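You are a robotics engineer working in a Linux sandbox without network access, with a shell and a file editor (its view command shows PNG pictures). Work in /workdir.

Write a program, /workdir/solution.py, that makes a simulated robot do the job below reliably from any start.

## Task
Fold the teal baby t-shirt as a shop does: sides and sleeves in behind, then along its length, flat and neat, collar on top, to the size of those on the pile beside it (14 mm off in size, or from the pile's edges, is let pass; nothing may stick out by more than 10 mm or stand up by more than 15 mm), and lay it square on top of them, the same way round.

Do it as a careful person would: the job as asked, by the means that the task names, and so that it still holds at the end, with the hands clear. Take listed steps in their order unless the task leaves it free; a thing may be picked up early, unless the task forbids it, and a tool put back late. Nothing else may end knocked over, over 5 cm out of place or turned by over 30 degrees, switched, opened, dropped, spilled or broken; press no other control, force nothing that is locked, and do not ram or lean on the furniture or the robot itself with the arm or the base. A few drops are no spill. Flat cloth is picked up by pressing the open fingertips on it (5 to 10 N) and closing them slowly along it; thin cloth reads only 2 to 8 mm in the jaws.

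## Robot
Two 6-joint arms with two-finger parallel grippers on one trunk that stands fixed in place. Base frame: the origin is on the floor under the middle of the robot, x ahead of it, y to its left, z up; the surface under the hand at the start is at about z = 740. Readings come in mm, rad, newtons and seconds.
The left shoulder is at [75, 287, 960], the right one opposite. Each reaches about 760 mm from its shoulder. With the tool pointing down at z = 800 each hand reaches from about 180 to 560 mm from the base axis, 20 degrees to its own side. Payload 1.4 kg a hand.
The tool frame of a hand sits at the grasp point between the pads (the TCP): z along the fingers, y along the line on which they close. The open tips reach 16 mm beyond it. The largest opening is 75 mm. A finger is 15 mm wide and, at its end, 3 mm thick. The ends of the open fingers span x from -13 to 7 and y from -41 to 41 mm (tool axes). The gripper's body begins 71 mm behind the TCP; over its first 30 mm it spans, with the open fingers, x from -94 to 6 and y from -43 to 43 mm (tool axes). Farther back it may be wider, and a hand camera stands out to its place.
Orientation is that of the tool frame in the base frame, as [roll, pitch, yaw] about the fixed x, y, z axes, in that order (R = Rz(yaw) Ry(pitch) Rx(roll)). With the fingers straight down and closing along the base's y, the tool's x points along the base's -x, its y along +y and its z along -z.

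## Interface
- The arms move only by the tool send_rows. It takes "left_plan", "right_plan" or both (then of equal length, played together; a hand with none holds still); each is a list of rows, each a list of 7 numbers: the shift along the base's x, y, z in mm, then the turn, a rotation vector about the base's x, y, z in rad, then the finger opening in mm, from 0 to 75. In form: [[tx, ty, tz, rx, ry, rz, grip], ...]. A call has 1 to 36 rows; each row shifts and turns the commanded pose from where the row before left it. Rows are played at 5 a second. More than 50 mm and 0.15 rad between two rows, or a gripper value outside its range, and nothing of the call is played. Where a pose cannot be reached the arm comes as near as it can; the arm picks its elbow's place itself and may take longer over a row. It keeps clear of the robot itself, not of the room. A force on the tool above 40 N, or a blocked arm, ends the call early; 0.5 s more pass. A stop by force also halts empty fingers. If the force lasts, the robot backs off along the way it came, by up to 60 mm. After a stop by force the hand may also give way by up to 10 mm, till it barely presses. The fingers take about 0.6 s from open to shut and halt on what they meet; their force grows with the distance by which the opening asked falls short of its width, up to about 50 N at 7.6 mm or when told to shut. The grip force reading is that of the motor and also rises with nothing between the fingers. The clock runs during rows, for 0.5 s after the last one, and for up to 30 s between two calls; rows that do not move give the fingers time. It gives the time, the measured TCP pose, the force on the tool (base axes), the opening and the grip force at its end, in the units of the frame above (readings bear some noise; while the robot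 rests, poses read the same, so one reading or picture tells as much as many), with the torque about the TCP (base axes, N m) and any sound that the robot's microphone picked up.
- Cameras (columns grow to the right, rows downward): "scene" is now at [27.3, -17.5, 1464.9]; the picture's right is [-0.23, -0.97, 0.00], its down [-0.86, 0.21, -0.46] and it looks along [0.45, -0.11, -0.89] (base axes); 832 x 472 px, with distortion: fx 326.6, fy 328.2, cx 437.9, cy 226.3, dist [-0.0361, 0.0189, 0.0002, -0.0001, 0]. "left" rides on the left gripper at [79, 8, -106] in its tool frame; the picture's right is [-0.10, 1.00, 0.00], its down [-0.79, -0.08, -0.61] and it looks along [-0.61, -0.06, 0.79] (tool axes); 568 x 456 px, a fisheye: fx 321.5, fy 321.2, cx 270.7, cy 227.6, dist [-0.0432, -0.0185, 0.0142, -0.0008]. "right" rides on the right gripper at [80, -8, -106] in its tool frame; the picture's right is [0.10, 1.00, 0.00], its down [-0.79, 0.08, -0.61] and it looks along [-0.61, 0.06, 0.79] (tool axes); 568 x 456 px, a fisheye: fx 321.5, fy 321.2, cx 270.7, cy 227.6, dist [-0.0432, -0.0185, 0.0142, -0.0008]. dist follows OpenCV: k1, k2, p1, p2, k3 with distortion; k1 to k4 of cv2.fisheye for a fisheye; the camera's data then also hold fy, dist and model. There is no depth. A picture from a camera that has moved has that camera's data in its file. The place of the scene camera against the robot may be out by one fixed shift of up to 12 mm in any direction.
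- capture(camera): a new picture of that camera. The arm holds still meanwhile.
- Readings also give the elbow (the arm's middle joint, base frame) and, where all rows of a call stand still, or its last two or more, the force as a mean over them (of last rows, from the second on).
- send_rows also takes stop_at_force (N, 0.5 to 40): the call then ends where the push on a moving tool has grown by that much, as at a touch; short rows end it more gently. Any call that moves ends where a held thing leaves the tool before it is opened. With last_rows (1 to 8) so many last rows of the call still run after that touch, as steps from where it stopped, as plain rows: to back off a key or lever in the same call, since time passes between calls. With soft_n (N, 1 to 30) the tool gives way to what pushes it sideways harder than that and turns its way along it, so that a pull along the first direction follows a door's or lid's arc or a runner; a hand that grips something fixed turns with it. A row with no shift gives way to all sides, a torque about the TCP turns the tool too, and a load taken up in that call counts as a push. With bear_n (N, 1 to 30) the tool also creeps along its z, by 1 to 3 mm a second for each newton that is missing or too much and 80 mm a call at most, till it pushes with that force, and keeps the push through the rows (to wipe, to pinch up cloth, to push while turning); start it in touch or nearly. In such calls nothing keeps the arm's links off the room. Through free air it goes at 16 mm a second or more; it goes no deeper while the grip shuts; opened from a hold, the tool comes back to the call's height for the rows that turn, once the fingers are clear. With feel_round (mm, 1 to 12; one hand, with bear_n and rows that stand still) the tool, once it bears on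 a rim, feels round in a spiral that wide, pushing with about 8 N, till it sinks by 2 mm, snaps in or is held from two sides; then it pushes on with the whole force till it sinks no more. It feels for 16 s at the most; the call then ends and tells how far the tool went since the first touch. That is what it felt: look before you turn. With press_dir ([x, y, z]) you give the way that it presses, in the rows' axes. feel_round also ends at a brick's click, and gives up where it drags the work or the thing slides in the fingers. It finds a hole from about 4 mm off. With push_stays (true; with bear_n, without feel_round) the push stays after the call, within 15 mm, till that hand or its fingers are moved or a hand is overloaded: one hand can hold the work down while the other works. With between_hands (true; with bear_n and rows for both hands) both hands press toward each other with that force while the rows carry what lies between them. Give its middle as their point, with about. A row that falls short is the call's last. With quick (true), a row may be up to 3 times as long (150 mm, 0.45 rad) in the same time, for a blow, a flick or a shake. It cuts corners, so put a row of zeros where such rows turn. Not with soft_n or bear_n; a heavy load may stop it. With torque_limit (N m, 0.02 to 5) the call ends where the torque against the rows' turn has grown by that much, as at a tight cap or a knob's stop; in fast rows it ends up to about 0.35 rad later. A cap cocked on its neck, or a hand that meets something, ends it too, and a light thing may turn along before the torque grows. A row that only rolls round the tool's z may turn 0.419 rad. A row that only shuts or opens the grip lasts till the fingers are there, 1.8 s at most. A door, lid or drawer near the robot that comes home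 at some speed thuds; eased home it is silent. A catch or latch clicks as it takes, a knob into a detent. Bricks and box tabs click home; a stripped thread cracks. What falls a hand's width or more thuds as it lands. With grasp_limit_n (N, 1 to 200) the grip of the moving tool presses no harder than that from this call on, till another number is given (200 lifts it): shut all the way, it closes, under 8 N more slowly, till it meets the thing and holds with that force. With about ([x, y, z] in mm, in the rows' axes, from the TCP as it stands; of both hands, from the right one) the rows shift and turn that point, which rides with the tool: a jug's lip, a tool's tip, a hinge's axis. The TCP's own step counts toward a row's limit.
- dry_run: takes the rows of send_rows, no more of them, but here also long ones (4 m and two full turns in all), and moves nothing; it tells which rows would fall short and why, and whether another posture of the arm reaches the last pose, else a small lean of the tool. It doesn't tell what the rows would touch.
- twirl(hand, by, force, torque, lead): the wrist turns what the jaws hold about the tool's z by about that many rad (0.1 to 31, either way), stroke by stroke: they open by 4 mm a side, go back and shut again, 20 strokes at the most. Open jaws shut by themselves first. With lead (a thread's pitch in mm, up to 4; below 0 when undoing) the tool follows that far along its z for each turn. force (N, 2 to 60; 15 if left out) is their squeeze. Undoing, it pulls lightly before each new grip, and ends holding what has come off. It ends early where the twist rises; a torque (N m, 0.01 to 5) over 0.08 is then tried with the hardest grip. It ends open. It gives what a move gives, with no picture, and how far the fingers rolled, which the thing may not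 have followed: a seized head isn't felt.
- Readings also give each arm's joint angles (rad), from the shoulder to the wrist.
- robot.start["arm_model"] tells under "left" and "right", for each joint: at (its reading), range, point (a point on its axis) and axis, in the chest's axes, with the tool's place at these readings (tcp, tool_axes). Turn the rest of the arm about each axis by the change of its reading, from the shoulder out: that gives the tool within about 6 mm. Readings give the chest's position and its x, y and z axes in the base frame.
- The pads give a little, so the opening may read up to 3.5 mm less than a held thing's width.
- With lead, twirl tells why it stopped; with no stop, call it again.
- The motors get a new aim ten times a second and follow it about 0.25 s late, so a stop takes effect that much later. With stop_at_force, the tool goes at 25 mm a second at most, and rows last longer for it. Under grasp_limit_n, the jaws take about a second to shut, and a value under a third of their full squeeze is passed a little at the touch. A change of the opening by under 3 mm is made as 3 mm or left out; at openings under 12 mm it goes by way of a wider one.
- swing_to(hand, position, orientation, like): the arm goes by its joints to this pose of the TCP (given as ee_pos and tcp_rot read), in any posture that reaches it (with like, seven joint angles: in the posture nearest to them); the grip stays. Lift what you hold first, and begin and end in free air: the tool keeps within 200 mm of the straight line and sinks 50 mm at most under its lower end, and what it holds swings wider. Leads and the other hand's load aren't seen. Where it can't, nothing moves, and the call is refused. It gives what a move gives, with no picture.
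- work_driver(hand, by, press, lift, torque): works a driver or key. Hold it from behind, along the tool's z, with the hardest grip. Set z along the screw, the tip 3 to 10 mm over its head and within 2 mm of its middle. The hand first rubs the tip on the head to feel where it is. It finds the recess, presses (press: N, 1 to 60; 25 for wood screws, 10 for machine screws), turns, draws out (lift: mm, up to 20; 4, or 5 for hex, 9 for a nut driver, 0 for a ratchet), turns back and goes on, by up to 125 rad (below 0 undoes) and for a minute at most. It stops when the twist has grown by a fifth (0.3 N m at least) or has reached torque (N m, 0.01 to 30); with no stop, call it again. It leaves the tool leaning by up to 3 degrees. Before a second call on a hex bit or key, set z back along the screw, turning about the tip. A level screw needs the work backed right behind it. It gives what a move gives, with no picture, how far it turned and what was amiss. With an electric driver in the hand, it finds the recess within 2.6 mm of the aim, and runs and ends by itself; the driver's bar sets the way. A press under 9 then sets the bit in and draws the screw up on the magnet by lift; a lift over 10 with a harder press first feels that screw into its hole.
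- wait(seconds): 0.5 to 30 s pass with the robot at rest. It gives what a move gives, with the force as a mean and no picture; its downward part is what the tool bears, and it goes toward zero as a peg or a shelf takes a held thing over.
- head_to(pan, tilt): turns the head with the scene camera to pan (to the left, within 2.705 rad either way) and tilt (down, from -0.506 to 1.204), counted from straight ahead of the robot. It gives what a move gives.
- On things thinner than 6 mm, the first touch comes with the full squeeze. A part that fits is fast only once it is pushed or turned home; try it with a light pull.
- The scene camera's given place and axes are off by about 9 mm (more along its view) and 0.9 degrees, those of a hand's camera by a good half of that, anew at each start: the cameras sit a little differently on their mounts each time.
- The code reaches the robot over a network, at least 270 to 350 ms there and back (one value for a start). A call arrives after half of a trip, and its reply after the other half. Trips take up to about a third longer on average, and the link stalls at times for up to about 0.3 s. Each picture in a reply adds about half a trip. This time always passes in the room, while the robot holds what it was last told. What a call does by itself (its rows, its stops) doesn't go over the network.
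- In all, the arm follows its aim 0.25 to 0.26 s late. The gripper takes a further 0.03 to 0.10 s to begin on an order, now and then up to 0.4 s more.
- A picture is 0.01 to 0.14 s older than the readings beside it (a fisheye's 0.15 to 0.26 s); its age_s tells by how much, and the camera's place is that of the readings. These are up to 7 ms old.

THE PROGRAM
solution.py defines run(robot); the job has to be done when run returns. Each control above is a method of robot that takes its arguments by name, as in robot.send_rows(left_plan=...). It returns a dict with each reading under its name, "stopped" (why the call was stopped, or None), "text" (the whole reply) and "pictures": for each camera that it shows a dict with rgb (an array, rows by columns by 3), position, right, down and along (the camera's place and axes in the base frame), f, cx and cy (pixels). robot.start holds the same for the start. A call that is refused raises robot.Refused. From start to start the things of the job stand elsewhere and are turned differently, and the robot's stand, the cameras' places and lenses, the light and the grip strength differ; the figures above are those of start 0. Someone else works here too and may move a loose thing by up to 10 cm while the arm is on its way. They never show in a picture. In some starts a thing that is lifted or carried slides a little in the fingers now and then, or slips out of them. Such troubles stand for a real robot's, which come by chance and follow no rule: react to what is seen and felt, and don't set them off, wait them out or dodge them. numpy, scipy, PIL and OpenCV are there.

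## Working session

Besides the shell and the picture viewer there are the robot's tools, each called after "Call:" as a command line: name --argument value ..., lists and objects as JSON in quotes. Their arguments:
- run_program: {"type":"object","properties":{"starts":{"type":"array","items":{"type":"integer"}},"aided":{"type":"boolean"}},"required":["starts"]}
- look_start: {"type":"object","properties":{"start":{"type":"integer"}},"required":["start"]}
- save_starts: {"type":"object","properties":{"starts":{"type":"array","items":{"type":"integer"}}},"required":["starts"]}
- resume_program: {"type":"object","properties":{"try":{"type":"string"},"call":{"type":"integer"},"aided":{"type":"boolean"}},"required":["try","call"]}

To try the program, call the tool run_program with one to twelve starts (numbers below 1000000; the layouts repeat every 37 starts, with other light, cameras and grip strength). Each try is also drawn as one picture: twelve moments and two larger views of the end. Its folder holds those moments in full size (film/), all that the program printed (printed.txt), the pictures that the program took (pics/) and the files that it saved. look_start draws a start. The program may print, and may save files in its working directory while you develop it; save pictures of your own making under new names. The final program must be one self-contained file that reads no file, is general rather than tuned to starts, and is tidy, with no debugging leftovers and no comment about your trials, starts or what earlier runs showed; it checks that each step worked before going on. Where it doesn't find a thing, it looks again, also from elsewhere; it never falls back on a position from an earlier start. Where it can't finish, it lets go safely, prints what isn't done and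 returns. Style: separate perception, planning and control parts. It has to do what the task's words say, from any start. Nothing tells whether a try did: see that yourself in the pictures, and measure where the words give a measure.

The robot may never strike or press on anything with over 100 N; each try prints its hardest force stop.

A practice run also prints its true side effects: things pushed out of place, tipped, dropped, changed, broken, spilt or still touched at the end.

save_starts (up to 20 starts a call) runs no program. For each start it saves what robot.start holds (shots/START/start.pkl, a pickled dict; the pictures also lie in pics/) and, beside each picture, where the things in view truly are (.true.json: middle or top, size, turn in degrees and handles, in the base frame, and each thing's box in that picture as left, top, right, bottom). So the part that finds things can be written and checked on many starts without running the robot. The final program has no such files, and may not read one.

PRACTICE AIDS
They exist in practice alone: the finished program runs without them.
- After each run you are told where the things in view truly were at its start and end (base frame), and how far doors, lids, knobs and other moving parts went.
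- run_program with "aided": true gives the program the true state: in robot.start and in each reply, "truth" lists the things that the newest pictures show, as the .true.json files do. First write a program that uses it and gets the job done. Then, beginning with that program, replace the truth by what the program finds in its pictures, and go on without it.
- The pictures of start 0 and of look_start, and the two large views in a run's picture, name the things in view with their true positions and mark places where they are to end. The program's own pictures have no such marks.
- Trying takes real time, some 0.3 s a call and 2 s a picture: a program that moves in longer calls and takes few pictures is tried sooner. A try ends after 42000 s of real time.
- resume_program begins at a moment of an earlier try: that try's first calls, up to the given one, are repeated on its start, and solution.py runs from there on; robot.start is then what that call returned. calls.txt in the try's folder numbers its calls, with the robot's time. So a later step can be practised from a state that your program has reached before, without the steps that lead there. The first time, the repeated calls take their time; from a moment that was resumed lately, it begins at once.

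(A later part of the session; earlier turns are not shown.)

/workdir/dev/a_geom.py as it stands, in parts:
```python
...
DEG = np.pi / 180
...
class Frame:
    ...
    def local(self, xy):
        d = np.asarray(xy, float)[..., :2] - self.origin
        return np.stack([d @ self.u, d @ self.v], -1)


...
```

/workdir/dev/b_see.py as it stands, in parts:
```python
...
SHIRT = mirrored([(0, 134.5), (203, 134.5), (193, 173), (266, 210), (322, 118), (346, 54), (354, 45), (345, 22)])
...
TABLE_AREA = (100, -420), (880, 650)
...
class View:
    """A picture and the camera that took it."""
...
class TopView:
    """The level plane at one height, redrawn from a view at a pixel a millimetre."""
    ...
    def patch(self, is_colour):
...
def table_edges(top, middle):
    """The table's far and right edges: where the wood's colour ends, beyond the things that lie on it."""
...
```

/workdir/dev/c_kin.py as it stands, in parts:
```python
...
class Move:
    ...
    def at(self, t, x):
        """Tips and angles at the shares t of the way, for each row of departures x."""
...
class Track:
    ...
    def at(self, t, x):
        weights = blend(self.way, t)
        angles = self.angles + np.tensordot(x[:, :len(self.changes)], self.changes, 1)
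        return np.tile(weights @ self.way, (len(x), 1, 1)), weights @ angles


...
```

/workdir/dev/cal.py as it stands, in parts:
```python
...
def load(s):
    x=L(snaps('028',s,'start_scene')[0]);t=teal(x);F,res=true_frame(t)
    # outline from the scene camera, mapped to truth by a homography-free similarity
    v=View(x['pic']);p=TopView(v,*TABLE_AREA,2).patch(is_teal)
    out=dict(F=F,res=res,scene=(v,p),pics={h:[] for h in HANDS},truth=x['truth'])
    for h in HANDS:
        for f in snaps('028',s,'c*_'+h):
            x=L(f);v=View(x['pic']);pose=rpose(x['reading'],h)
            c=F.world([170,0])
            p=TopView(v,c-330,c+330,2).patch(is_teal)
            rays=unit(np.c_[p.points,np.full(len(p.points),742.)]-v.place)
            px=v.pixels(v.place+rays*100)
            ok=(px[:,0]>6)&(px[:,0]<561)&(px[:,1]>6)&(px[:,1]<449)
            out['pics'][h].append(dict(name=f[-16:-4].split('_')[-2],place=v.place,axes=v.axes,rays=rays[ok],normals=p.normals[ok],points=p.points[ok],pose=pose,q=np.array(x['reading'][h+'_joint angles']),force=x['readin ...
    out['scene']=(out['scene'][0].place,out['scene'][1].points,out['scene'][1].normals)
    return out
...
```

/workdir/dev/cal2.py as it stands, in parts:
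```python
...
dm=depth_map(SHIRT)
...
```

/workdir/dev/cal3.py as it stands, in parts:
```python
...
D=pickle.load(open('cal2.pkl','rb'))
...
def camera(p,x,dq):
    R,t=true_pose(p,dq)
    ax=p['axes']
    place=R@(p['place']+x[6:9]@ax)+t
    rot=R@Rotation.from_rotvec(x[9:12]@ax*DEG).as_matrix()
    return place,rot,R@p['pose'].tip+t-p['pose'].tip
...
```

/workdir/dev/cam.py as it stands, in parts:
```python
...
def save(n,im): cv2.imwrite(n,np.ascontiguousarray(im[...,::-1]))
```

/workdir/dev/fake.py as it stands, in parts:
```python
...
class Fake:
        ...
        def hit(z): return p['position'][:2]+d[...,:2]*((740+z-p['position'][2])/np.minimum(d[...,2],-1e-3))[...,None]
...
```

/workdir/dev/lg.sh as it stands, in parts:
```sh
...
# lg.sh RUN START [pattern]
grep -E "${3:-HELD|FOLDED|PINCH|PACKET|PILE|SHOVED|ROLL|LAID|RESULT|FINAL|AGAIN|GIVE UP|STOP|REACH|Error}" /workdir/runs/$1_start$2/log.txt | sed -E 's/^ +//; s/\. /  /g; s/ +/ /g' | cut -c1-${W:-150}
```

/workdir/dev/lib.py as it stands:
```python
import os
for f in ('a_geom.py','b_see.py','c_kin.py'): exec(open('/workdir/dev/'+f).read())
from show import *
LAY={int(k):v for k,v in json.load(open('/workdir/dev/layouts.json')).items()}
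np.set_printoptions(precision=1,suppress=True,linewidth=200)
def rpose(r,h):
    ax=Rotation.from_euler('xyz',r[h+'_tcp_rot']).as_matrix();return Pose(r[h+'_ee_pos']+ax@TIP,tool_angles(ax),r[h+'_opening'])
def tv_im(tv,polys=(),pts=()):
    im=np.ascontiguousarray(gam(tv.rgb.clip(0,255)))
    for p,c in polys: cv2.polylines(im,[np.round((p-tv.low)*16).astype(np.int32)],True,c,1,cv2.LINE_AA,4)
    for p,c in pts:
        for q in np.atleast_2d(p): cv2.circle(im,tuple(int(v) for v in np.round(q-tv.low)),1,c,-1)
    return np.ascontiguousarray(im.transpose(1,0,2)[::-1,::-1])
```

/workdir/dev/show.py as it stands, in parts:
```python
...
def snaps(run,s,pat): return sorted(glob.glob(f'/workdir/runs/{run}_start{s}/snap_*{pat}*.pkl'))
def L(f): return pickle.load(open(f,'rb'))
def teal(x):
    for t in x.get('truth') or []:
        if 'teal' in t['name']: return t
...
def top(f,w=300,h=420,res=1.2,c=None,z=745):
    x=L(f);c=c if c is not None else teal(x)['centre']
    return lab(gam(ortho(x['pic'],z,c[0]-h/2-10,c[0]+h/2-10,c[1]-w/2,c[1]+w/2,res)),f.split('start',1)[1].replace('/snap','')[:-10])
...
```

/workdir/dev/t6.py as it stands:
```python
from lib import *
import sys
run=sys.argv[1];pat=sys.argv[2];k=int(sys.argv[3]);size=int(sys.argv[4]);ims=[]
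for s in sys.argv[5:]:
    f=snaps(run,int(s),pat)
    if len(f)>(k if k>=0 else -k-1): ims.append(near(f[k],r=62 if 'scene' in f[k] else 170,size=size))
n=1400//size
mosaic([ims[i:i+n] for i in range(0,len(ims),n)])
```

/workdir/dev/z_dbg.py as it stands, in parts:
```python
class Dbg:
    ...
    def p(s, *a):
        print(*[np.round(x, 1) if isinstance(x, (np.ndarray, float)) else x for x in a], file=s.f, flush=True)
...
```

```bash
cd /workdir/dev; sed -n '161,200p;237,277p' old2/j_job.py | cut -c1-200; grep -n "^V *=\|^V\.\|VARY" -A6 old2/*.py | head -30 | cut -c1-260; ls ../runs | cut -d_ -f1 | uniq -c | tail -16 | tr '\n' ' '; grep -n "def fold_length" -A42 ../runs/020_start*/solution.py | head -50 | cut -d- -f3- | cut -c1-180
```

```text
    def slide(self):
        arms, F, h = self.arms, self.F, 'left'
        body, pile = F.world(SHIRT), self.P.world(FOLDED)
        most = max(arms.room.far - 30 - body[:, 0].max(), 0)
        least = np.clip(222 - F.world([[0, 70], [0, -70]])[:, 0].min(), 0, most)

        def strain(shift):
            total = 0
            for side in HANDS:
                moves = side_moves(side, Frame(F.origin + shift, F.angle), V['crease'], self.bias)
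                paths = plan_moves(arms.room, moves, 45, 40)
                total += sum((((paths[k][0].angles - moves[k].start.angles) * [1, .7, 1] / DEG) ** 2).sum() for k in HANDS)
                total += (3 * min(arms.room.least_spare(paths) - 6, 0)) ** 2
            return total ** .5 + .08 * np.linalg.norm(shift) + 8 * (np.linalg.norm(shift) >= 4)

        shifts = [(ahead, left) for ahead in {least, min(least + 35, most)} for left in (0, 25)
                  if not left or np.linalg.norm((body + [ahead, left])[:, None] - pile, axis=2).min() > 35]
        options = {shift: strain(np.array(shift)) for shift in shifts}
        shift = np.append(min(options, key=options.get), 0)
        DBG.p('slide', shift, {'%d/%d' % k: round(v) for k, v in options.items()})
        if np.linalg.norm(shift) < 4:
            return
        middle = F.world([185, 0])
        spot = middle + unit(shift[:2]) * 125
        if abs(F.local(spot)[1]) > 110:
            spot = middle + unit(shift[:2]) * 105
        start = Pose(at_height(spot, 2), [F.angle, 0, 0], 24)
        path = self.plan({h: Move(start.moved(self.bias[h]), start.moved(self.bias[h] + shift), (.3, .4, 0), (.3, .4, 0))}, 15, 40)[h]
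        start = Pose(start.tip, path[-1].angles, 24)
        self.hover({h: start}, 12)
        self.touch(h)
        p = arms.aim[h]
        if arms.play({h: [p] * 4 + line(p, p.moved(shift + 4 * unit(shift)), 10)}, bear_n=4, press_dir=[0, 0, -1]):
            arms.aim[h].tip[2] = arms.pose(h).tip[2] - 6
        up = arms.aim[h].moved([0, 0, 35])
        must(arms.play({h: [up] + arms.route({h: PARK[h]}, {h: up})[h]}))
        fit = match(SHIRT, self.shirt('slid').rim(), Frame(F.origin + shift[:2], F.angle), 50, .2)
        DBG.p('slid', fit.frame.origin - F.origin, (fit.frame.angle - F.angle) / DEG, fit.share * 100)
        self.F = fit.frame

    def widths(self, seen, F):
        uv = F.local(seen.points)
        return np.array([[(k * uv[abs(uv[:, 0] - u) < 8, 1]).max(initial=0) for u in (16, 100, 180, 250, 320)] for k in (1, -1)])

    def length(self, seen):
        arms, F = self.arms, self.F
        w = np.clip(self.widths(seen, F)[:, 0], 68, 90)
        foot = V['foot']
        uv = {h: np.array([foot, SIDE[h] * (w[i] - V['hin'])]) for i, h in enumerate(HANDS)}
        wish = {h: np.array([F.angle - SIDE[h] * 90 * DEG, 30 * DEG, 0]) for h in HANDS}
        moves = {}
        for h in HANDS:
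            p = Pose(self.at(h, F.world(uv[h] - [15, 0]), 0), wish[h], 0)
            moves[h] = Move(p, p.moved([0, 0, 45]), (.12, .15, 0), (.12, .15, 0))
        paths = self.plan(moves)
        DBG.p('hem spare', arms.room.least_spare(paths), [np.round(p[0].angles / DEG) for p in paths.values()])
        grabs = {h: Grab(F.world(uv[h]), F.u, paths[h][0].angles, seen.points, V['hems']) for h in HANDS}
        self.take(grabs, seen.points, WORLD, 26, thick=3, least=2.3)
        back = np.mean([arms.aim[h].tip[0] for h in HANDS]) - 255
        span = V['hem'] - 2 * foot
        moves = {}
        for h in HANDS:
            p = arms.aim[h]; q = p.tip + np.append(-back * F.u, .41 * span)
            moves[h] = Move(p, Pose(q, wish[h], 0), (0, 0, 0), (.15, .2, .3), way=[p.tip, p.tip + [0, 0, 25], q])
        paths = self.plan(moves, 30); DBG.spare(arms.room, paths)
        must(arms.play({h: p[1:] + p[-1:] for h, p in paths.items()}))
        seen = self.shirt('drawn', 5)
        guess = Frame(F.origin - (back + 55) * F.u, F.angle)
        G = match(STRIP, seen.rim(guess.world([354, 0]), 170), guess, 50, .15).frame
        DBG.p('drawn', back, F.local(G.origin), (G.angle - F.angle) / DEG, [arms.opening(h) for h in HANDS])
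        F = self.F = G
        for h in HANDS:
            p = arms.aim[h]
            flat, goal = self.at(h, F.world(uv[h]), 0), self.at(h, F.world([V['hem'] - foot, uv[h][1]]), 24)
            last = [F.angle - SIDE[h] * 90 * DEG, 30 * DEG, -grabs[h].sense * 15 * DEG]
            moves[h] = Move(p, Pose(goal, last, 0), (0, 0, 0), (.15, .2, .4), way=fold_way(p.tip, flat, goal, .45 * span))
        paths = self.plan(moves, 32, 20); DBG.p('length spare', arms.room.least_spare(paths), [np.round(p[-1].angles / DEG) for p in paths.values()])
        must(arms.play({h: p[1:] for h, p in paths.items()}))
        self.scene('hemheld')
        self.let_go(grabs, 26, out=V['sweep'])

old2/x_res.py:71:V = dict(deep=30, u=0, pack=(0, .1, 12), gap=25, tilt=45)
old2/x_res.py-72-
old2/x_res.py-73-
old2/x_res.py-74-def run(robot):
old2/x_res.py-75-    job = Job(robot); job.arms.aim = {h: PARK[h].moved() for h in HANDS}
old2/x_res.py-76-    job.shift = np.array([7.9, 0.1, 4.1]); job.arms.room = Room(683, -201); job.bias['left'] = np.array([-3, -1, 1.]); job.F = Frame((0, 0), 12 * DEG)
old2/x_res.py-77-    try:
      8 013       1 014       1 015       1 016       1 017       1 018       1 019      12 020       1 021       1 022       1 023       1 024       1 025       1 026      12 027      10 028 ../runs/020_start0/solution.py:1055:    def fold_length(self):
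        arms = self.arms
        patch = self.locate()
        too_near = NEAREST_HEM - self.frame.world([[0, 70], [0, -70]])[:, 0].min()
        if too_near > 4:
            start = Pose(at_height(self.frame.world([230, 0]), 3) + arms.bias["left"], [self.frame.angle, 0, 0], 56)
            arms.press_along("left", start, start.moved(level((too_near + LAG + 3) * self.frame.u)), 4)
            arms.park(["left"], 45)
            patch = self.locate()
        frame = self.frame = match(STRIP, patch.rim(), self.frame, 20, 0.1).frame
        self.shape = frame.local(patch.outline)
        holds = {h: np.array([HEM_DEPTH, SIDE[h] * (np.nan_to_num(patch.crease(frame, h)[0], nan=CREASE[0]) - 15)])
                 for h in HANDS}
        paths = arms.plan(hem_stances(frame, holds, arms.bias))
        grabs = {h: Grab(frame.world(holds[h]), frame.u, paths[h][0].angles, patch.outline, DOUBLE) for h in HANDS}
        self.take(grabs, self.shape)
        lifts, drawn = hem_lifts(frame, arms.aim)
        arms.carry(arms.plan(lifts, 30))
        DBG.tag = 'drawn'  # DEV
        self.follow(4, lambda u, v: u > 200, Frame(frame.world([-drawn, 0]), frame.angle), 50)
        arms.carry(arms.plan(hem_moves(self.frame, holds, arms.bias, arms.aim), 32, 20))
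        DBG.look(self, 'hemheld')  # DEV
        arms.release(grabs, 26, 22)
        self.find_packet()
        if abs(self.size - PILE_SIZE).max() > 35:
            raise (Again if self.size[0] > 320 else Trouble)("the shirt has not come out at the size of the pile")

    # Stacking

    def find_packet(self, support=0.0):
        DBG.tag = 'packet'  # DEV
        patch = self.eyes.shirt(support + 12)
        self.frame, self.size = patch.box(self.frame.angle)
        self.shape = self.frame.local(patch.outline)
        DBG.p('PACKET', self.frame.origin, self.frame.angle / DEG, self.size)  # DEV
        return patch

    def bring_alongside(self):
        """Slides the packet under two fingertips until it lies square beside the pile."""
        arms, hand = self.arms, "left"
        goal = Frame(self.pile.world([0, -(PILE_SIZE[1] + self.size[1]) / 2 - PILE_GAP]), self.pile.angle)

        def is_there(slack):

../runs/020_start1/solution.py:1055:    def fold_length(self):
        arms = self.arms
        patch = self.locate()
        too_near = NEAREST_HEM - self.frame.world([[0, 70], [0, -70]])[:, 0].min()
        if too_near > 4:
            start = Pose(at_height(self.frame.world([230, 0]), 3) + arms.bias["left"], [self.frame.angle, 0, 0], 56)
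```

```bash
cd /workdir/dev; f=../runs/020_start0/solution.py; grep -n "^HEM\|^SINGLE\|^NEAREST\|^LAG\|^Cloth\|^PACKET" $f; sed -n '/^def hem_stances/,/^def [^h]/p' $f | head -50; sed -n '/^class Grab/,/^def reflect/p' $f; for s in 0 1 2 3 7 12 13 15 17 20; do echo "== $s"; grep -E "PINCH|PACKET|drawn|AGAIN|GIVE|STOP|FOLDED|SPARE" ../runs/020_start$s/log.txt 2>/dev/null| awk '/FOLDED right/{f=1} f' | head -9 | sed -E 's/ +/ /g' | cut -c1-110 | tr '\n' ';'; echo; done
```

```text
564:HEM_DEPTH, HEM_GOAL = 21.0, 340.0
565:NEAREST_HEM = 222.0  # nearer than this, the robot's shelf is in the way of a hand at the hem
572:Cloth = namedtuple("Cloth", "gap thick holds rim_height hover")
573:SINGLE, DOUBLE, PACKET = Cloth(9, 1.5, 1.0, 3, 23), Cloth(14, 3, 2.2, 3, 26), Cloth(12, 4, 4.2, 10, 40)
843:LAG = 6.0
def hem_stances(frame, holds, bias):
    """How the hands stand to pinch the hem."""
    poses = {h: Pose(at_height(frame.world(uv - [15, 0]), 0) + bias[h], hem_angles(h, frame), 0)
             for h, uv in holds.items()}
    return {h: Move(p, p.moved(45 * UP), (0.12, 0.15, 0), (0.12, 0.15, 0)) for h, p in poses.items()}


def hem_lifts(frame, held):
    """The hem goes up and draws the shirt to where the collar is within reach. Also gives how far it is drawn."""
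    back = np.mean([pose.tip[0] for pose in held.values()]) - 255
    moves = {}
    for hand, pose in held.items():
        top = pose.tip + level(-back * frame.u + 2 * SIDE[hand] * frame.v) + 124 * UP
        moves[hand] = Move(pose, Pose(top, hem_angles(hand, frame), 0), free_goal=(0.15, 0.2, 0.3),
                           way=[pose.tip, pose.tip + 25 * UP, top])
    return moves, back + 55


def hem_moves(frame, holds, bias, held):
    """The hem goes over to the collar, with the hands a little farther apart to keep it taut."""
    moves = {}
    for hand, (u, v) in holds.items():
        flat = at_height(frame.world([u, v]), 0) + bias[hand]
        goal = at_height(frame.world([HEM_GOAL - u, v + 5 * SIDE[hand]]), 24) + bias[hand]
        moves[hand] = Move(held[hand], Pose(goal, hem_angles(hand, frame, 15 * DEG), 0), free_goal=(0.15, 0.2, 0.4),
                           way=fold_way(held[hand].tip, flat, goal, 0.45 * (HEM_GOAL - 2 * u)))
    return moves


def pressing_track(start, goal):
class Grab:
    """A pinch of an edge: the inner fingertip presses on the spot, the outer one sweeps in from beyond the rim."""

    def __init__(self, spot, inward, angles, outline, cloth):
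        self.spot, self.cloth = np.array(spot, float), cloth
        self.yaw, self.lean, self.tilt = angles[0], angles[1], 0.0
        self.sense = np.sign(closing_line(angles) @ inward)
        self.inward = level(self.sense * closing_line(angles))
        self.opening = 20.0
        while self.opening < 48 and any(
                cv2.pointPolygonTest(outline.astype(np.float32), self.spot - (self.opening + 1.5) * self.inward[:2]
                                     + beside * heading(self.yaw), True) > -cloth.gap for beside in (-6, 0, 6)):
            self.opening += 1

    def closing(self):
        return [Pose(at_height(self.spot, self.cloth.thick + grip / 2 * abs(np.sin(self.tilt)))
                     - self.inward * (grip / 2 + 1.5 + 0.1 * (self.opening - grip)),
                     [self.yaw, self.lean, self.sense * self.tilt], grip)
                for grip in np.linspace(self.opening, 0, int(self.opening / 5.2) + 1)]

    def bite_deeper(self):
        self.spot += 3 * self.inward[:2]
        self.opening += 4
        self.tilt -= 3 * DEG * (self.cloth is not PACKET)


def reflect(point, a, b):
== 0
FOLDED right [82.8 84.3] max 87.0;PINCH left 0 4.4 yaw -92 lean 30 open 33.0;PINCH right 0 2.6 yaw 88 lean 30 open 33.0; TRUE drawn [[381, -31, 770], 875, [531, -37, 742]] pile [490, 307, -7];follow drawn [-70.5 3.3] 0.0 100;PACKET [448.1 -36.2] -1.7 [172.8 170.2];PACKET [448.1 -36.2] -1.6 [172.7 170.4];PACKET [456.6 111.6] -9.5 [176.9 171. ];PINCH left 0 6.2 yaw -9 lean 29 open 39.0;
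== 1
FOLDED right [83. 85.2] max 87.8;PINCH left 0 2.6 yaw -91 lean 30 open 33.0;PINCH right 0 1.9 yaw 89 lean 30 open 30.0;PINCH right 1 1.9 yaw 89 lean 30 open 34.0; TRUE drawn [[386, 31, 771], 875, [537, 31, 742]] pile [379, 389, -26];follow drawn [-33.2 -6.7] 1.2 100;PACKET [453.1 24.1] -0.7 [171.5 166.7];PACKET [453.1 24.1] -0.6 [171.6 166.6];PACKET [299.1 209.5] -29.1 [176.3 175.3];
== 2

== 3

== 7

== 12
FOLDED right [81.9 78.4] max 88.1;PINCH left 0 1.9 yaw -83 lean 30 open 32.0;PINCH right 0 2.1 yaw 97 lean 30 open 33.0;PINCH left 1 1.7 yaw -83 lean 30 open 36.0;PINCH right 1 2.1 yaw 97 lean 30 open 37.0;PINCH left 2 1.3 yaw -83 lean 30 open 40.0;AGAIN the fingers get no hold of the cloth;PINCH left 0 0.0 yaw -84 lean 30 open 27.0;PINCH right 0 1.9 yaw 96 lean 30 open 31.0;
== 13

== 15

== 17

== 20
```

```bash
cd /workdir/dev; ls -d ../runs/020* | cut -d_ -f2 | tr '\n' ' '; python3 t6.py 020 'packet_scene' 0 230 $(ls -d ../runs/020* | sed 's/.*start//')
```

```text
start0 start1 start11 start12 start16 start23 start25 start31 start35 start5 start8 start9 
```

View /workdir/dev/m.png

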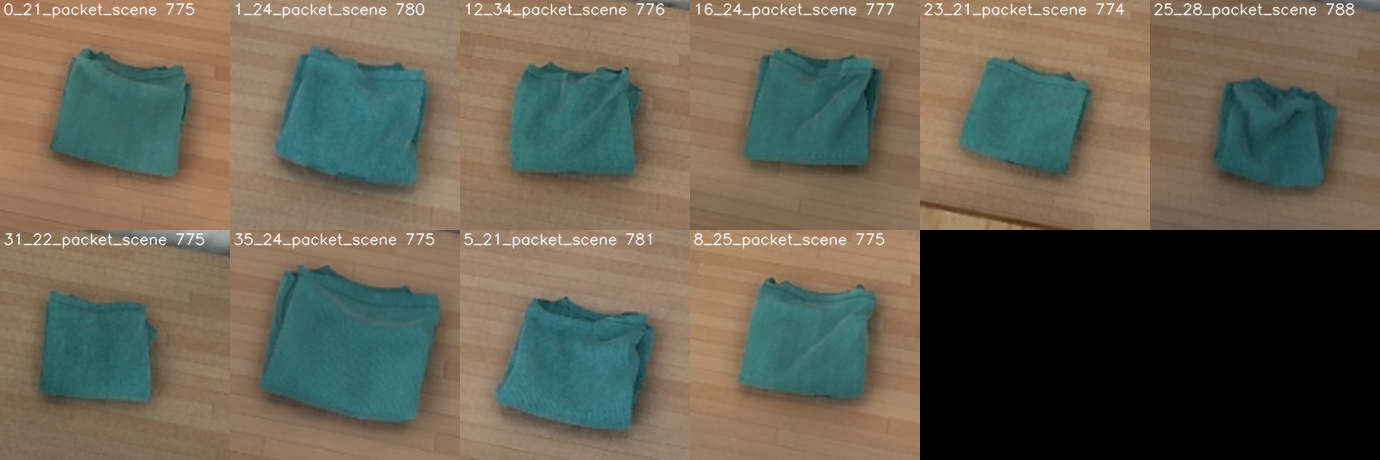

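```bash
cd /workdir/dev; for s in 11 16 24 26 33; do echo "== $s"; grep -B2 "REACH" ../runs/027_start$s/log.txt | sed -E 's/ +/ /g' | cut -c1-330 | head -9; done; cat fake.py
```

```text
== 11
 t95.4 w2422 n21 stop |r tip [ 477 -211 741] err [17.9 1.5 22.3] r[ 0 -4 -0] F [-1 -1 2] op 30.0 touch
 t97.8 w2520 n11 bear |r tip [ 472 -206 738] err [ 8.1 -5 -2.1] r[-0 -2 -0] F [-5 -4 10] op 6.3 
 REACH ["right hand out of reach, approached as far as the arm can: row 8 (row 8: the arm would meet the robot's body; short by 1.0 mm and 0.0 rad)"]
 t99.3 w2577 n5 bear |r tip [ 472 -205 738] err [ 8.5 -4.5 -2.1] r[-0 -2 -0] F [-4 -3 11] op 1.7 
 REACH ["right hand out of reach, approached as far as the arm can: row 1 (row 1: the arm would meet the robot's body; short by 9.0 mm and 0.035 rad)"]
--
 SPARE -21 AA 0/35 pinched
 t108.9 w2964 n36 |r tip [456 -28 763] err [-16.3 -7 8.1] r[-1 13 0] F [ 5 4 -2] op 1.7 |l tip [250 -84 776] err [ -1.3 -13.7 13.5] r[-12 12 22] F [ 4 -5 -1] op 2.1 
 REACH ['left hand out of reach, approached as far as the arm can: row 31 (row 31: joint 4 at its end (1 is at the shoulder); short by 2.0 mm and 0.087 rad)']
== 16
 SPARE -1 rFurn 0/18 pinched
 t84.2 w2191 n19 |r tip [536 96 762] err [ 0.9 -2 0.6] r[ 0 0 -1] F [-7 -6 2] op 2.0 |l tip [299 7 770] err [ 0.5 -5.6 11 ] r[-2 2 -3] F [-1 2 1] op 1.8 
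 REACH ['left hand out of reach, approached as far as the arm can: row 17 (row 17: the arm would meet the other arm; short by 5.0 mm and 0.07 rad)']
--
 t87.5 w2336 n4 |l tip [297 17 758] err [-0.8 1.2 -1.3] r[0 0 0] F [ 1 -5 -2] op 2.0 |r tip [536 103 762] err [1.4 0.9 0.8] r[ 0 -0 0] F [-8 -8 0] op 2.0 
 t89.2 w2398 n21 |r tip [530 108 762] err [ 324.8 343.3 -212.9] r[ -0 -33 42] F [ 9 10 -3] op 22.0 |l tip [298 17 761] err [ 33.1 -403 -204.3] r[ 8 -33 23] F [ 2 -2 -2] op 22.0 
 REACH ['left hand out of reach, approached as far as the arm can: row 3 (row 3: the arm would meet the other arm; short by 8.0 mm and 0.052 rad)']
 t90.7 w2454 n4 |l tip [298 18 764] err [-0 0.6 -2.2] r[-0 0 0] F [ 0 -1 -3] op 40.0 |r tip [530 109 767] err [ 0.3 0.5 -0.9] r[ 0 -0 -0] F [ 1 -0 -3] op 40.0 
 t91.8 w2491 n4 |l tip [298 18 768] err [ -0.2 0.7 -43.4] r[0 0 0] F [ 0 1 -2] op 40.0 |r tip [530 109 782] err [ -0.2 0.6 -30.9] r[ 0 -0 -0] F [-4 -5 -1] op 40.0 
== 24
 t71.2 w1499 n21 stop |r tip [518 -81 745] err [-0.6 0.1 21.8] r[0 0 0] F [-5 -2 2] op 29.8 touch
 t74.0 w1642 n11 bear |r tip [527 -70 747] err [4 0.5 2.5] r[ 1 -1 0] F [-3 -2 9] op 2.6 
 REACH ["right hand out of reach, approached as far as the arm can: row 9 (row 9: the arm can't take that pose from this posture; short by 2.0 mm and 0.0 rad)"]
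 t75.1 w1699 n5 bear |r tip [522 -71 741] err [-1.2 -1.1 -3.7] r[ 0 -0 -0] F [-3 -1 6] op 1.6 
 REACH ["right hand out of reach, approached as far as the arm can: row 1 (row 1: the arm can't take that pose from this posture; short by 3.0 mm and 0.017 rad)"]
--
LAID [-11.5 -57.4] -7.8 [148. 226.]
 t224.2 w5436 n7 |l tip [432 470 834] err [ 10.8 -27 40.7] r[ 3 1 -2] F [ 4 6 -2] op 4.8 |r tip [487 345 836] err [ 4.3 -21.7 29.4] r[-6 2 -0] F [-3 -3 0] op 3.8 
 REACH ['right hand out of reach, approached as far as the arm can: row 3 (row 3: the arm is stretched; short by 3.0 mm and 0.0 rad)']
== 26
 align left [-10.7 -16.8] turn 6.2 share 100 scale 96 z 9.4
 t63.1 w1422 n5 |l tip [ 293 -108 753] err [4.8 3.5 1.5] r[ 1 -0 -1] F [ 1 -1 -3] op 31.1 
 REACH ["left hand out of reach, approached as far as the arm can: row 2 (row 2: the arm would meet the robot's body; short by 5.0 mm and 0.017 rad)"]
== 33
 align right [ 5.6 16.9] turn -2.1 share 91 scale 96 z -4.0
 t108.5 w2446 n4 |l tip [549 -47 785] err [-1 1.9 16.9] r[-0 -0 -0] F [-4 2 2] op 47.2 |r tip [ 549 -170 774] err [ 3.4 -1.1 15.8] r[-0 -1 -0] F [-3 -0 2] op 50.4 
 REACH ['left hand out of reach, approached as far as the arm can: row 1 (row 1: the arm is stretched; short by 4.0 mm and 0.0 rad)']
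--
 t110.1 w2450 n4 |l tip [541 -46 786] err [-7.7 0.9 -5.4] r[ 0 2 -0] F [ 1 -1 -2] op 47.2 |r tip [ 546 -171 775] err [-2.2 -0.4 -4.9] r[-0 1 -0] F [-0 0 -1] op 50.4 
 t111.4 w2453 n4 |l tip [541 -45 801] err [ -8.2 1.1 -35.4] r[ 0 2 -0] F [ 1 -0 -3] op 47.2 |r tip [ 546 -170 803] err [ -2.5 -0.3 -22.5] r[-0 1 0] F [ 9 0 -2] op 50.4 
 REACH ['left hand out of reach, approached as far as the arm can: row 2 (row 2: the arm is stretched; short by 15.0 mm and 0.0 rad)']
"""Kinematic stand-in with crude cloth and pictures: checks row limits, reach, and that the program runs through."""
from lib import *
import sys
Rot=Rotation
class Refused(Exception): pass
def cloud(shape):
    lo=shape.min(0);m=np.zeros((np.ptp(shape,axis=0)+2).astype(int)[::-1],np.uint8);cv2.fillPoly(m,[np.round(shape-lo).astype(np.int32)],1)
    return np.argwhere(m)[:,::-1]+lo
class Fake:
    Refused=Refused
    def __init__(s,i):
        s.start=start(i);s.l=l=LAY[i]
        s.start['truth']=json.load(open(f'/workdir/shots/{i}/pics/000_scene.true.json'))['things']
        s.r=dict(s.start); s.t=0
        s.p={h:np.array(s.r[h+'_ee_pos']) for h in HANDS};s.R={h:Rot.from_euler('xyz',s.r[h+'_tcp_rot']) for h in s.p};s.g={h:75 for h in s.p}
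        s.c=Frame(l['hem'],l['ang']).world(cloud(SHIRT));s.y=Frame(l['pile'],l['pang']).world(cloud(FOLDED));s.hold={};s.let=[];s.z=3;s.folds=0;s.worst=(99,)
        s.room=Room(l['pivot'][0]+337,l['pivot'][1]+75);s.calls=0;s.hook=None
    def tip(s,h): return s.p[h]+s.R[h].as_matrix()@TIP
    def out(s):
        r=dict(s.r);r['time_s']=s.t;r['text']='';r['stopped']=None;s.calls+=1
        for h in s.p: r[h+'_ee_pos']=s.p[h]+[0,0,max(742-s.tip(h)[2],0)];r[h+'_tcp_rot']=s.R[h].as_euler('xyz');r[h+'_opening']=max(s.g[h],5 if h in s.hold else 0);r[h+'_force']=[0,0,0]
        if s.hook: s.hook(s)
        return r
    def cloth(s,was,yaws,bear):
        tips={h:s.tip(h) for h in HANDS}
        for h,t in tips.items():
            if s.g[h]<1 and h not in s.hold and t[2]<800 and np.linalg.norm(s.c-t[:2],axis=1).min()<10: s.hold[h]=dict(at=t[:2].copy(),high=False)
        for h,k in s.hold.items(): k['high']|=tips[h][2]>770
        pr=[h for h in bear if s.g[h]>71 and s.c.size and np.linalg.norm(s.c-tips[h][:2],axis=1).min()<5]
        if pr:
            h=pr[0];dy=wrapped(tool_angles(s.R[h].as_matrix())[0]-yaws[h]);s.c=Frame(was[h][:2]+.97*(tips[h]-was[h])[:2],dy/1.065).world(s.c-was[h][:2])
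        if s.folds==3 and s.hold:
            if all(k['high'] for k in s.hold.values()) and max(s.g[h] for h in s.hold)<1 and len(s.hold)+len(s.let)==2 and not (s.let and s.g['right']<39):
                a=np.mean([was[h][:2] for h in s.hold],0);b=np.mean([tips[h][:2] for h in s.hold],0)
                an=lambda p:np.arctan2(*(p['left']-p['right'])[1::-1])
                s.c=Frame(b,wrapped(an(tips)-an(was)) if len(s.hold)==2 else 0).world(s.c-a);s.z=54
        elif len(s.hold)==2:
            b=np.mean([tips[h] for h in HANDS],0);a=np.mean([k['at'] for k in s.hold.values()],0)
            if s.folds==2:
                u=s.hold['left'].setdefault('u',heading(s.l['ang']));H=b[2]-740;d=(b[:2]-a)@u+55*(H/124)**2
                if d>0 and 'top' not in s.hold['left']:
                    s.c+=d*u
                    for k in s.hold.values(): k['at']+=d*u
                if H>120 and np.linalg.norm(tips['left']-was['left'])<.1: s.hold['left']['top']=1
            if max(s.g.values())<1 and all(k['high'] and tips[h][2]<772 for h,k in s.hold.items()):
                c=s.hold['left'].setdefault('c0',s.c);b=b[:2];g=3.5 if s.folds<2 else 20
                n=unit(b-a);d=(c-(a+b)/2)@n+g*(s.folds<2);s.c=c-2*np.minimum(d,0)[:,None]*n+(d<0)[:,None]*7*n*np.minimum(-d/15,1)[:,None]*(s.folds<2)
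                if s.folds==2: s.c=Frame(b,np.arctan2(*n[::-1])).world(cloud(np.array([(20,81),(20,-81),(-156,-81),(-156,81.)])));s.z=14
        done=[h for h in s.hold if s.g[h]>8]
        if done:
            if s.folds<3: s.folds+=s.hold[done[0]]['high']
            else: s.let+=done
            for h in done: del s.hold[h]
    def send_rows(s,left_plan=None,right_plan=None,**k):
        q=3 if k.get('quick') else 1
        if left_plan and right_plan: assert len(left_plan)==len(right_plan)
        n=len(left_plan or right_plan);assert 1<=n<=36
        for j in range(n):
            was={h:s.tip(h) for h in HANDS};yaws={h:tool_angles(s.R[h].as_matrix())[0] for h in HANDS}
            for h,pl in(('left',left_plan),('right',right_plan)):
                if pl is None: continue
                r=pl[j];assert np.linalg.norm(r[:3])<=50*q and np.linalg.norm(r[3:6])<=.15*q and 0<=r[6]<=75,(h,r)
                s.p[h]=s.p[h]+r[:3];s.R[h]=Rot.from_rotvec(r[3:6])*s.R[h];s.g[h]=r[6]
            if k.get('stop_at_force') and any(pl and s.tip(h)[2]<742 for h,pl in(('left',left_plan),('right',right_plan))):
                s.t+=j*.2+.85;return dict(s.out(),stopped='touch')
            s.cloth(was,yaws,[h for h,pl in(('left',left_plan),('right',right_plan)) if pl and k.get('bear_n')])
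            a=s.room.spare({h:(s.tip(h)[None],tool_angles(s.R[h].as_matrix())[None]) for h in HANDS})[:,0]
            names=[h[0]+m for h in HANDS for m in('Reach','Furn','Table','Body','Fold')]+['AA','AA','HH']
            a[[2,7]]=99 if k else a[[2,7]]+14;s.worst=min(s.worst,(round(a.min()),names[a.argmin()],round(s.t),j))
        if k.get('bear_n'):
            for h,pl in(('left',left_plan),('right',right_plan)):
                if pl: s.p[h][2]+=736+(s.z>50)*50-s.tip(h)[2]+abs(s.R[h].as_matrix()[2,1])*s.g[h]/2
        s.t+=n*.2+.85;return s.out()
    def head_to(s,**k): s.t+=1.5;return s.out()
    def wait(s,seconds): s.t+=seconds;return s.out()
    def capture(s,camera):
        s.t+=.4;p=dict(s.start['pictures'][camera]);p['dist']=np.zeros(5)
        if camera=='scene':
            a=np.array([np.cos(.2)*np.cos(1.05),np.sin(.2)*np.cos(1.05),-np.sin(1.05)]);r=np.array([np.sin(.2),-np.cos(.2),0]);p.update(along=a,right=r,down=np.cross(a,r),position=np.array([28,0,1465.]))
        else:
            R=s.R[camera].as_matrix();k=SIDE[camera]
            p.update(position=s.p[camera]+R@[79,8*k,-106],right=R@[-.1*k,.995,0],down=R@[-.79,-.08*k,-.61],along=R@[-.61,-.06*k,.79])
        H,W=p['rgb'].shape[:2];u,v=np.meshgrid((np.arange(W)-p['cx'])/p['f'],(np.arange(H)-p['cy'])/p['fy'])
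        if camera!='scene': r=np.hypot(u,v)+1e-9;u,v=u*np.tan(r)/r,v*np.tan(r)/r
        d=p['along']+u[...,None]*p['right']+v[...,None]*p['down'];im=np.full((H,W,3),120,np.uint8)
        def hit(z): return p['position'][:2]+d[...,:2]*((740+z-p['position'][2])/np.minimum(d[...,2],-1e-3))[...,None]
        x=hit(0);im[(x[...,0]<s.room.far)&(x[...,1]>s.room.right)&(x[...,1]<s.room.right+750)]=(135,100,72)
        for pts,z,c in((s.y,32,(140,118,48)),(s.c,s.z,(30,80,80))):
            m=np.zeros((1400,1400),np.uint8);q=np.round(pts+[0,500]).astype(int).clip(0,1399);m[q[:,1],q[:,0]]=1;m=cv2.morphologyEx(m,cv2.MORPH_CLOSE,np.ones((3,3),np.uint8))
            im[cv2.remap(m,(hit(z)+[0,500]).astype(np.float32),None,cv2.INTER_NEAREST)>0]=c
        if camera=='scene': im[hit(122)[...,0]<157]=35
        else:
            for k in(1,-1): cv2.fillPoly(im,[np.round(project(p,s.p[camera]+np.array([(x,k*(s.g[camera]/2+y),z) for x,y,z in[(6,0,11),(6,2.5,11),(6,25,-55),(-8,0,-50)]])@R.T)).astype(np.int32)],(50,50,50))
        p['rgb']=im
        return dict(pictures={camera:p},truth=s.start['truth'],stopped=None,text='')
if __name__=='__main__':
    for i in sys.argv[1:]:
        os.makedirs('/tmp/fk/'+i,exist_ok=True);os.chdir('/tmp/fk/'+i);os.system('rm -f snap*')
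        g={};exec(compile(open('/workdir/solution.py').read(),'/workdir/solution.py','exec'),g);f=Fake(int(i));t0=time.process_time();g['run'](f)
        P=Frame(f.l['pile'],f.l['pang']);q=P.local(f.c)
        print(i,'t %.0f cpu %.0f'%(f.t,time.process_time()-t0),'worst',f.worst,'box',q.min(0).round(),q.max(0).round(),flush=True)
```

```bash
cd /workdir/dev; cat > t.py <<'E'
from lib import *
import glob
# table edges on all saved starts and on run 028
for s in (5,6,8,9,11,14,16,24,30,35):
    x=L(snaps('028',s,'start_scene')[0]);v=View(x['pic']);top=TopView(v,*TABLE_AREA,3);p=top.patch(is_teal)
    print(s,table_edges(top,p.centre),p.centre-teal(x)['centre'][:2],[ (t['name'],t['centre'],t.get('pivot')) for t in x['truth'] if 'shirt' not in t['name']][:2],LAY[s])
E
python3 t.py | cut -c1-420
```

```text
5 (np.int64(737), np.int64(-143)) [-34.1  -2.3] [('larder left door', [448.0, -375.0, 998.0], [441.0, -224.0, 0.0])] {'centre': [533.0, 102.0], 'hem': [351.0, 112.0], 'ang': -0.058413004765491196, 'pivot': [441.0, -224.0], 'pile': [511.0, 472.0], 'pang': 0.20943951023931956}
6 (np.int64(671), np.int64(-203)) [-8.8 -4.6] [('larder left door', [348.0, -425.0, 998.0], [341.0, -274.0, 0.0])] {'centre': [424.0, 41.0], 'hem': [241.5, 43.0], 'ang': -0.011678301181669987, 'pivot': [341.0, -274.0], 'pile': [418.0, 396.0], 'pang': 0.5585053606381855}
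8 (np.int64(689), np.int64(-202)) [3.6 0.4] [('larder left door', [348.0, -425.0, 998.0], [341.0, -274.0, 0.0])] {'centre': [411.0, 52.0], 'hem': [228.5, 50.5], 'ang': 0.007299140443697201, 'pivot': [341.0, -274.0], 'pile': [362.0, 410.0], 'pang': 0.05235987755982989}
9 (np.int64(633), np.int64(-242)) [2.8 3.9] [('larder left door', [298.0, -475.0, 998.0], [291.0, -324.0, 0.0])] {'centre': [362.0, 3.0], 'hem': [180.0, -12.0], 'ang': 0.08459296084681661, 'pivot': [291.0, -324.0], 'pile': [413.0, 352.0], 'pang': 0.4886921905584123}
11 (np.int64(610), np.int64(-272)) [-20. -21.] [('larder left door', [298.0, -475.0, 998.0], [291.0, -324.0, 0.0])] {'centre': [364.0, -22.0], 'hem': [181.5, -13.5], 'ang': -0.04813796519812424, 'pivot': [291.0, -324.0], 'pile': [304.0, 364.0], 'pang': -0.24434609527920614}
14 (np.int64(703), np.int64(-309)) [-27.1  -8.2] [('larder left door', [398.0, -525.0, 998.0], [391.0, -374.0, 0.0])] {'centre': [460.0, -58.0], 'hem': [279.0, -80.0], 'ang': 0.12290676963599903, 'pivot': [391.0, -374.0], 'pile': [468.0, 322.0], 'pang': 0.19198621771937624}
16 (np.int64(738), np.int64(-157)) [ 6.7 -8.2] [('larder left door', [398.0, -375.0, 998.0], [391.0, -224.0, 0.0])] {'centre': [465.0, 84.0], 'hem': [283.0, 73.5], 'ang': 0.059869885156527164, 'pivot': [391.0, -224.0], 'pile': [492.0, 455.0], 'pang': -0.33161255787892263}
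24 (np.int64(768), np.int64(-166)) [-11.8 -16.3] [('larder left door', [448.0, -375.0, 998.0], [441.0, -224.0, 0.0])] {'centre': [488.0, 102.0], 'hem': [306.0, 116.0], 'ang': -0.0787839609891438, 'pivot': [441.0, -224.0], 'pile': [457.0, 469.0], 'pang': 0.10471975511965978}
30 (np.int64(770), np.int64(-183)) [-7. 12.] [('larder left door', [448.0, -425.0, 998.0], [441.0, -274.0, 0.0])] {'centre': [522.0, 39.0], 'hem': [340.0, 52.0], 'ang': -0.07296962822442722, 'pivot': [441.0, -274.0], 'pile': [549.0, 410.0], 'pang': -0.08726646259971647}
35 (np.int64(628), np.int64(-298)) [ 1.2 -2.2] [('larder left door', [298.0, -525.0, 998.0], [291.0, -374.0, 0.0])] {'centre': [361.0, -45.0], 'hem': [178.5, -40.5], 'ang': -0.027730116313042872, 'pivot': [291.0, -374.0], 'pile': [311.0, 286.0], 'pang': -0.4188790204786391}
```

```bash
cd /workdir/dev; mkdir -p old4; cp a_geom.py b_see.py c_kin.py d_plan.py e_ctl.py j_job.py z_dbg.py fake.py old4/; cat ed.py; cat > t.py <<'E'
from cal3 import *
O=pickle.load(open('cal4.pkl','rb'))
# residuals of all rim points against the template, by place on the outline and by direction of view
P=[];R=[];G=[];RG=[]
for (s,h),(y,dev) in O.items():
    F=D[s]['F']
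    for i,p in enumerate(D[s]['pics'][h]):
        pl,rot,_=camera(p,y,dev[i]*DEG);rays=p['rays']@rot.T
        loc=F.local(hit(pl,rays));d=dm(loc)
        P.append(loc);R.append(d);G.append((rays[:,:2]*p['normals']).sum(1)/-rays[:,2]);RG.append((pl[2]-742)/-rays[:,2])
P,R,G,RG=map(np.concatenate,(P,R,G,RG))
for lo,hi in zip([-6,-3,-2,-1,-.5,0,.5,1,2,3,4],[-3,-2,-1,-.5,0,.5,1,2,3,4,6]):
    m=(G>lo)&(G<hi)
    if m.sum(): print('slope',lo,hi,m.sum(),'med %.1f mad %.1f'%(np.median(R[m]),np.median(abs(R[m]-np.median(R[m])))))
im=np.zeros((900,1100,3),np.uint8)
f=lambda p:np.round(np.c_[550-p[:,1]*2.4,880-p[:,0]*2.4]).astype(np.int32)
m=(abs(G)<1.2)&(RG<330)
q=f(P[m]);ok=(q[:,0]>=0)&(q[:,0]<1100)&(q[:,1]>=0)&(q[:,1]<900);acc=np.zeros((900,1100));np.add.at(acc,(q[ok,1],q[ok,0]),1)
im[...,1]=np.clip(acc*60,0,255);cv2.polylines(im,[f(SHIRT)],True,(255,0,0),1)
save('m.png',im)
E
python3 t.py
```

```text
def sub(f,a,b,n=1):
    s=open(f).read();assert s.count(a)>=1,(f,a);open(f,'w').write(s.replace(a,b) if n==0 else s.replace(a,b,n))
def cut(f,a,b,new):
    s=open(f).read();i=s.index(a);j=s.index(b,i) if b else len(s);open(f,'w').write(s[:i]+new+s[j:])
slope -2 -1 3722 med -0.8 mad 1.3
slope -1 -0.5 10688 med 0.1 mad 1.0
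slope -0.5 0 41855 med 0.0 mad 0.4
slope 0 0.5 36792 med -0.0 mad 0.6
slope 0.5 1 34044 med -0.2 mad 0.6
slope 1 2 50082 med -0.1 mad 1.3
slope 2 3 4999 med 0.1 mad 1.6
```

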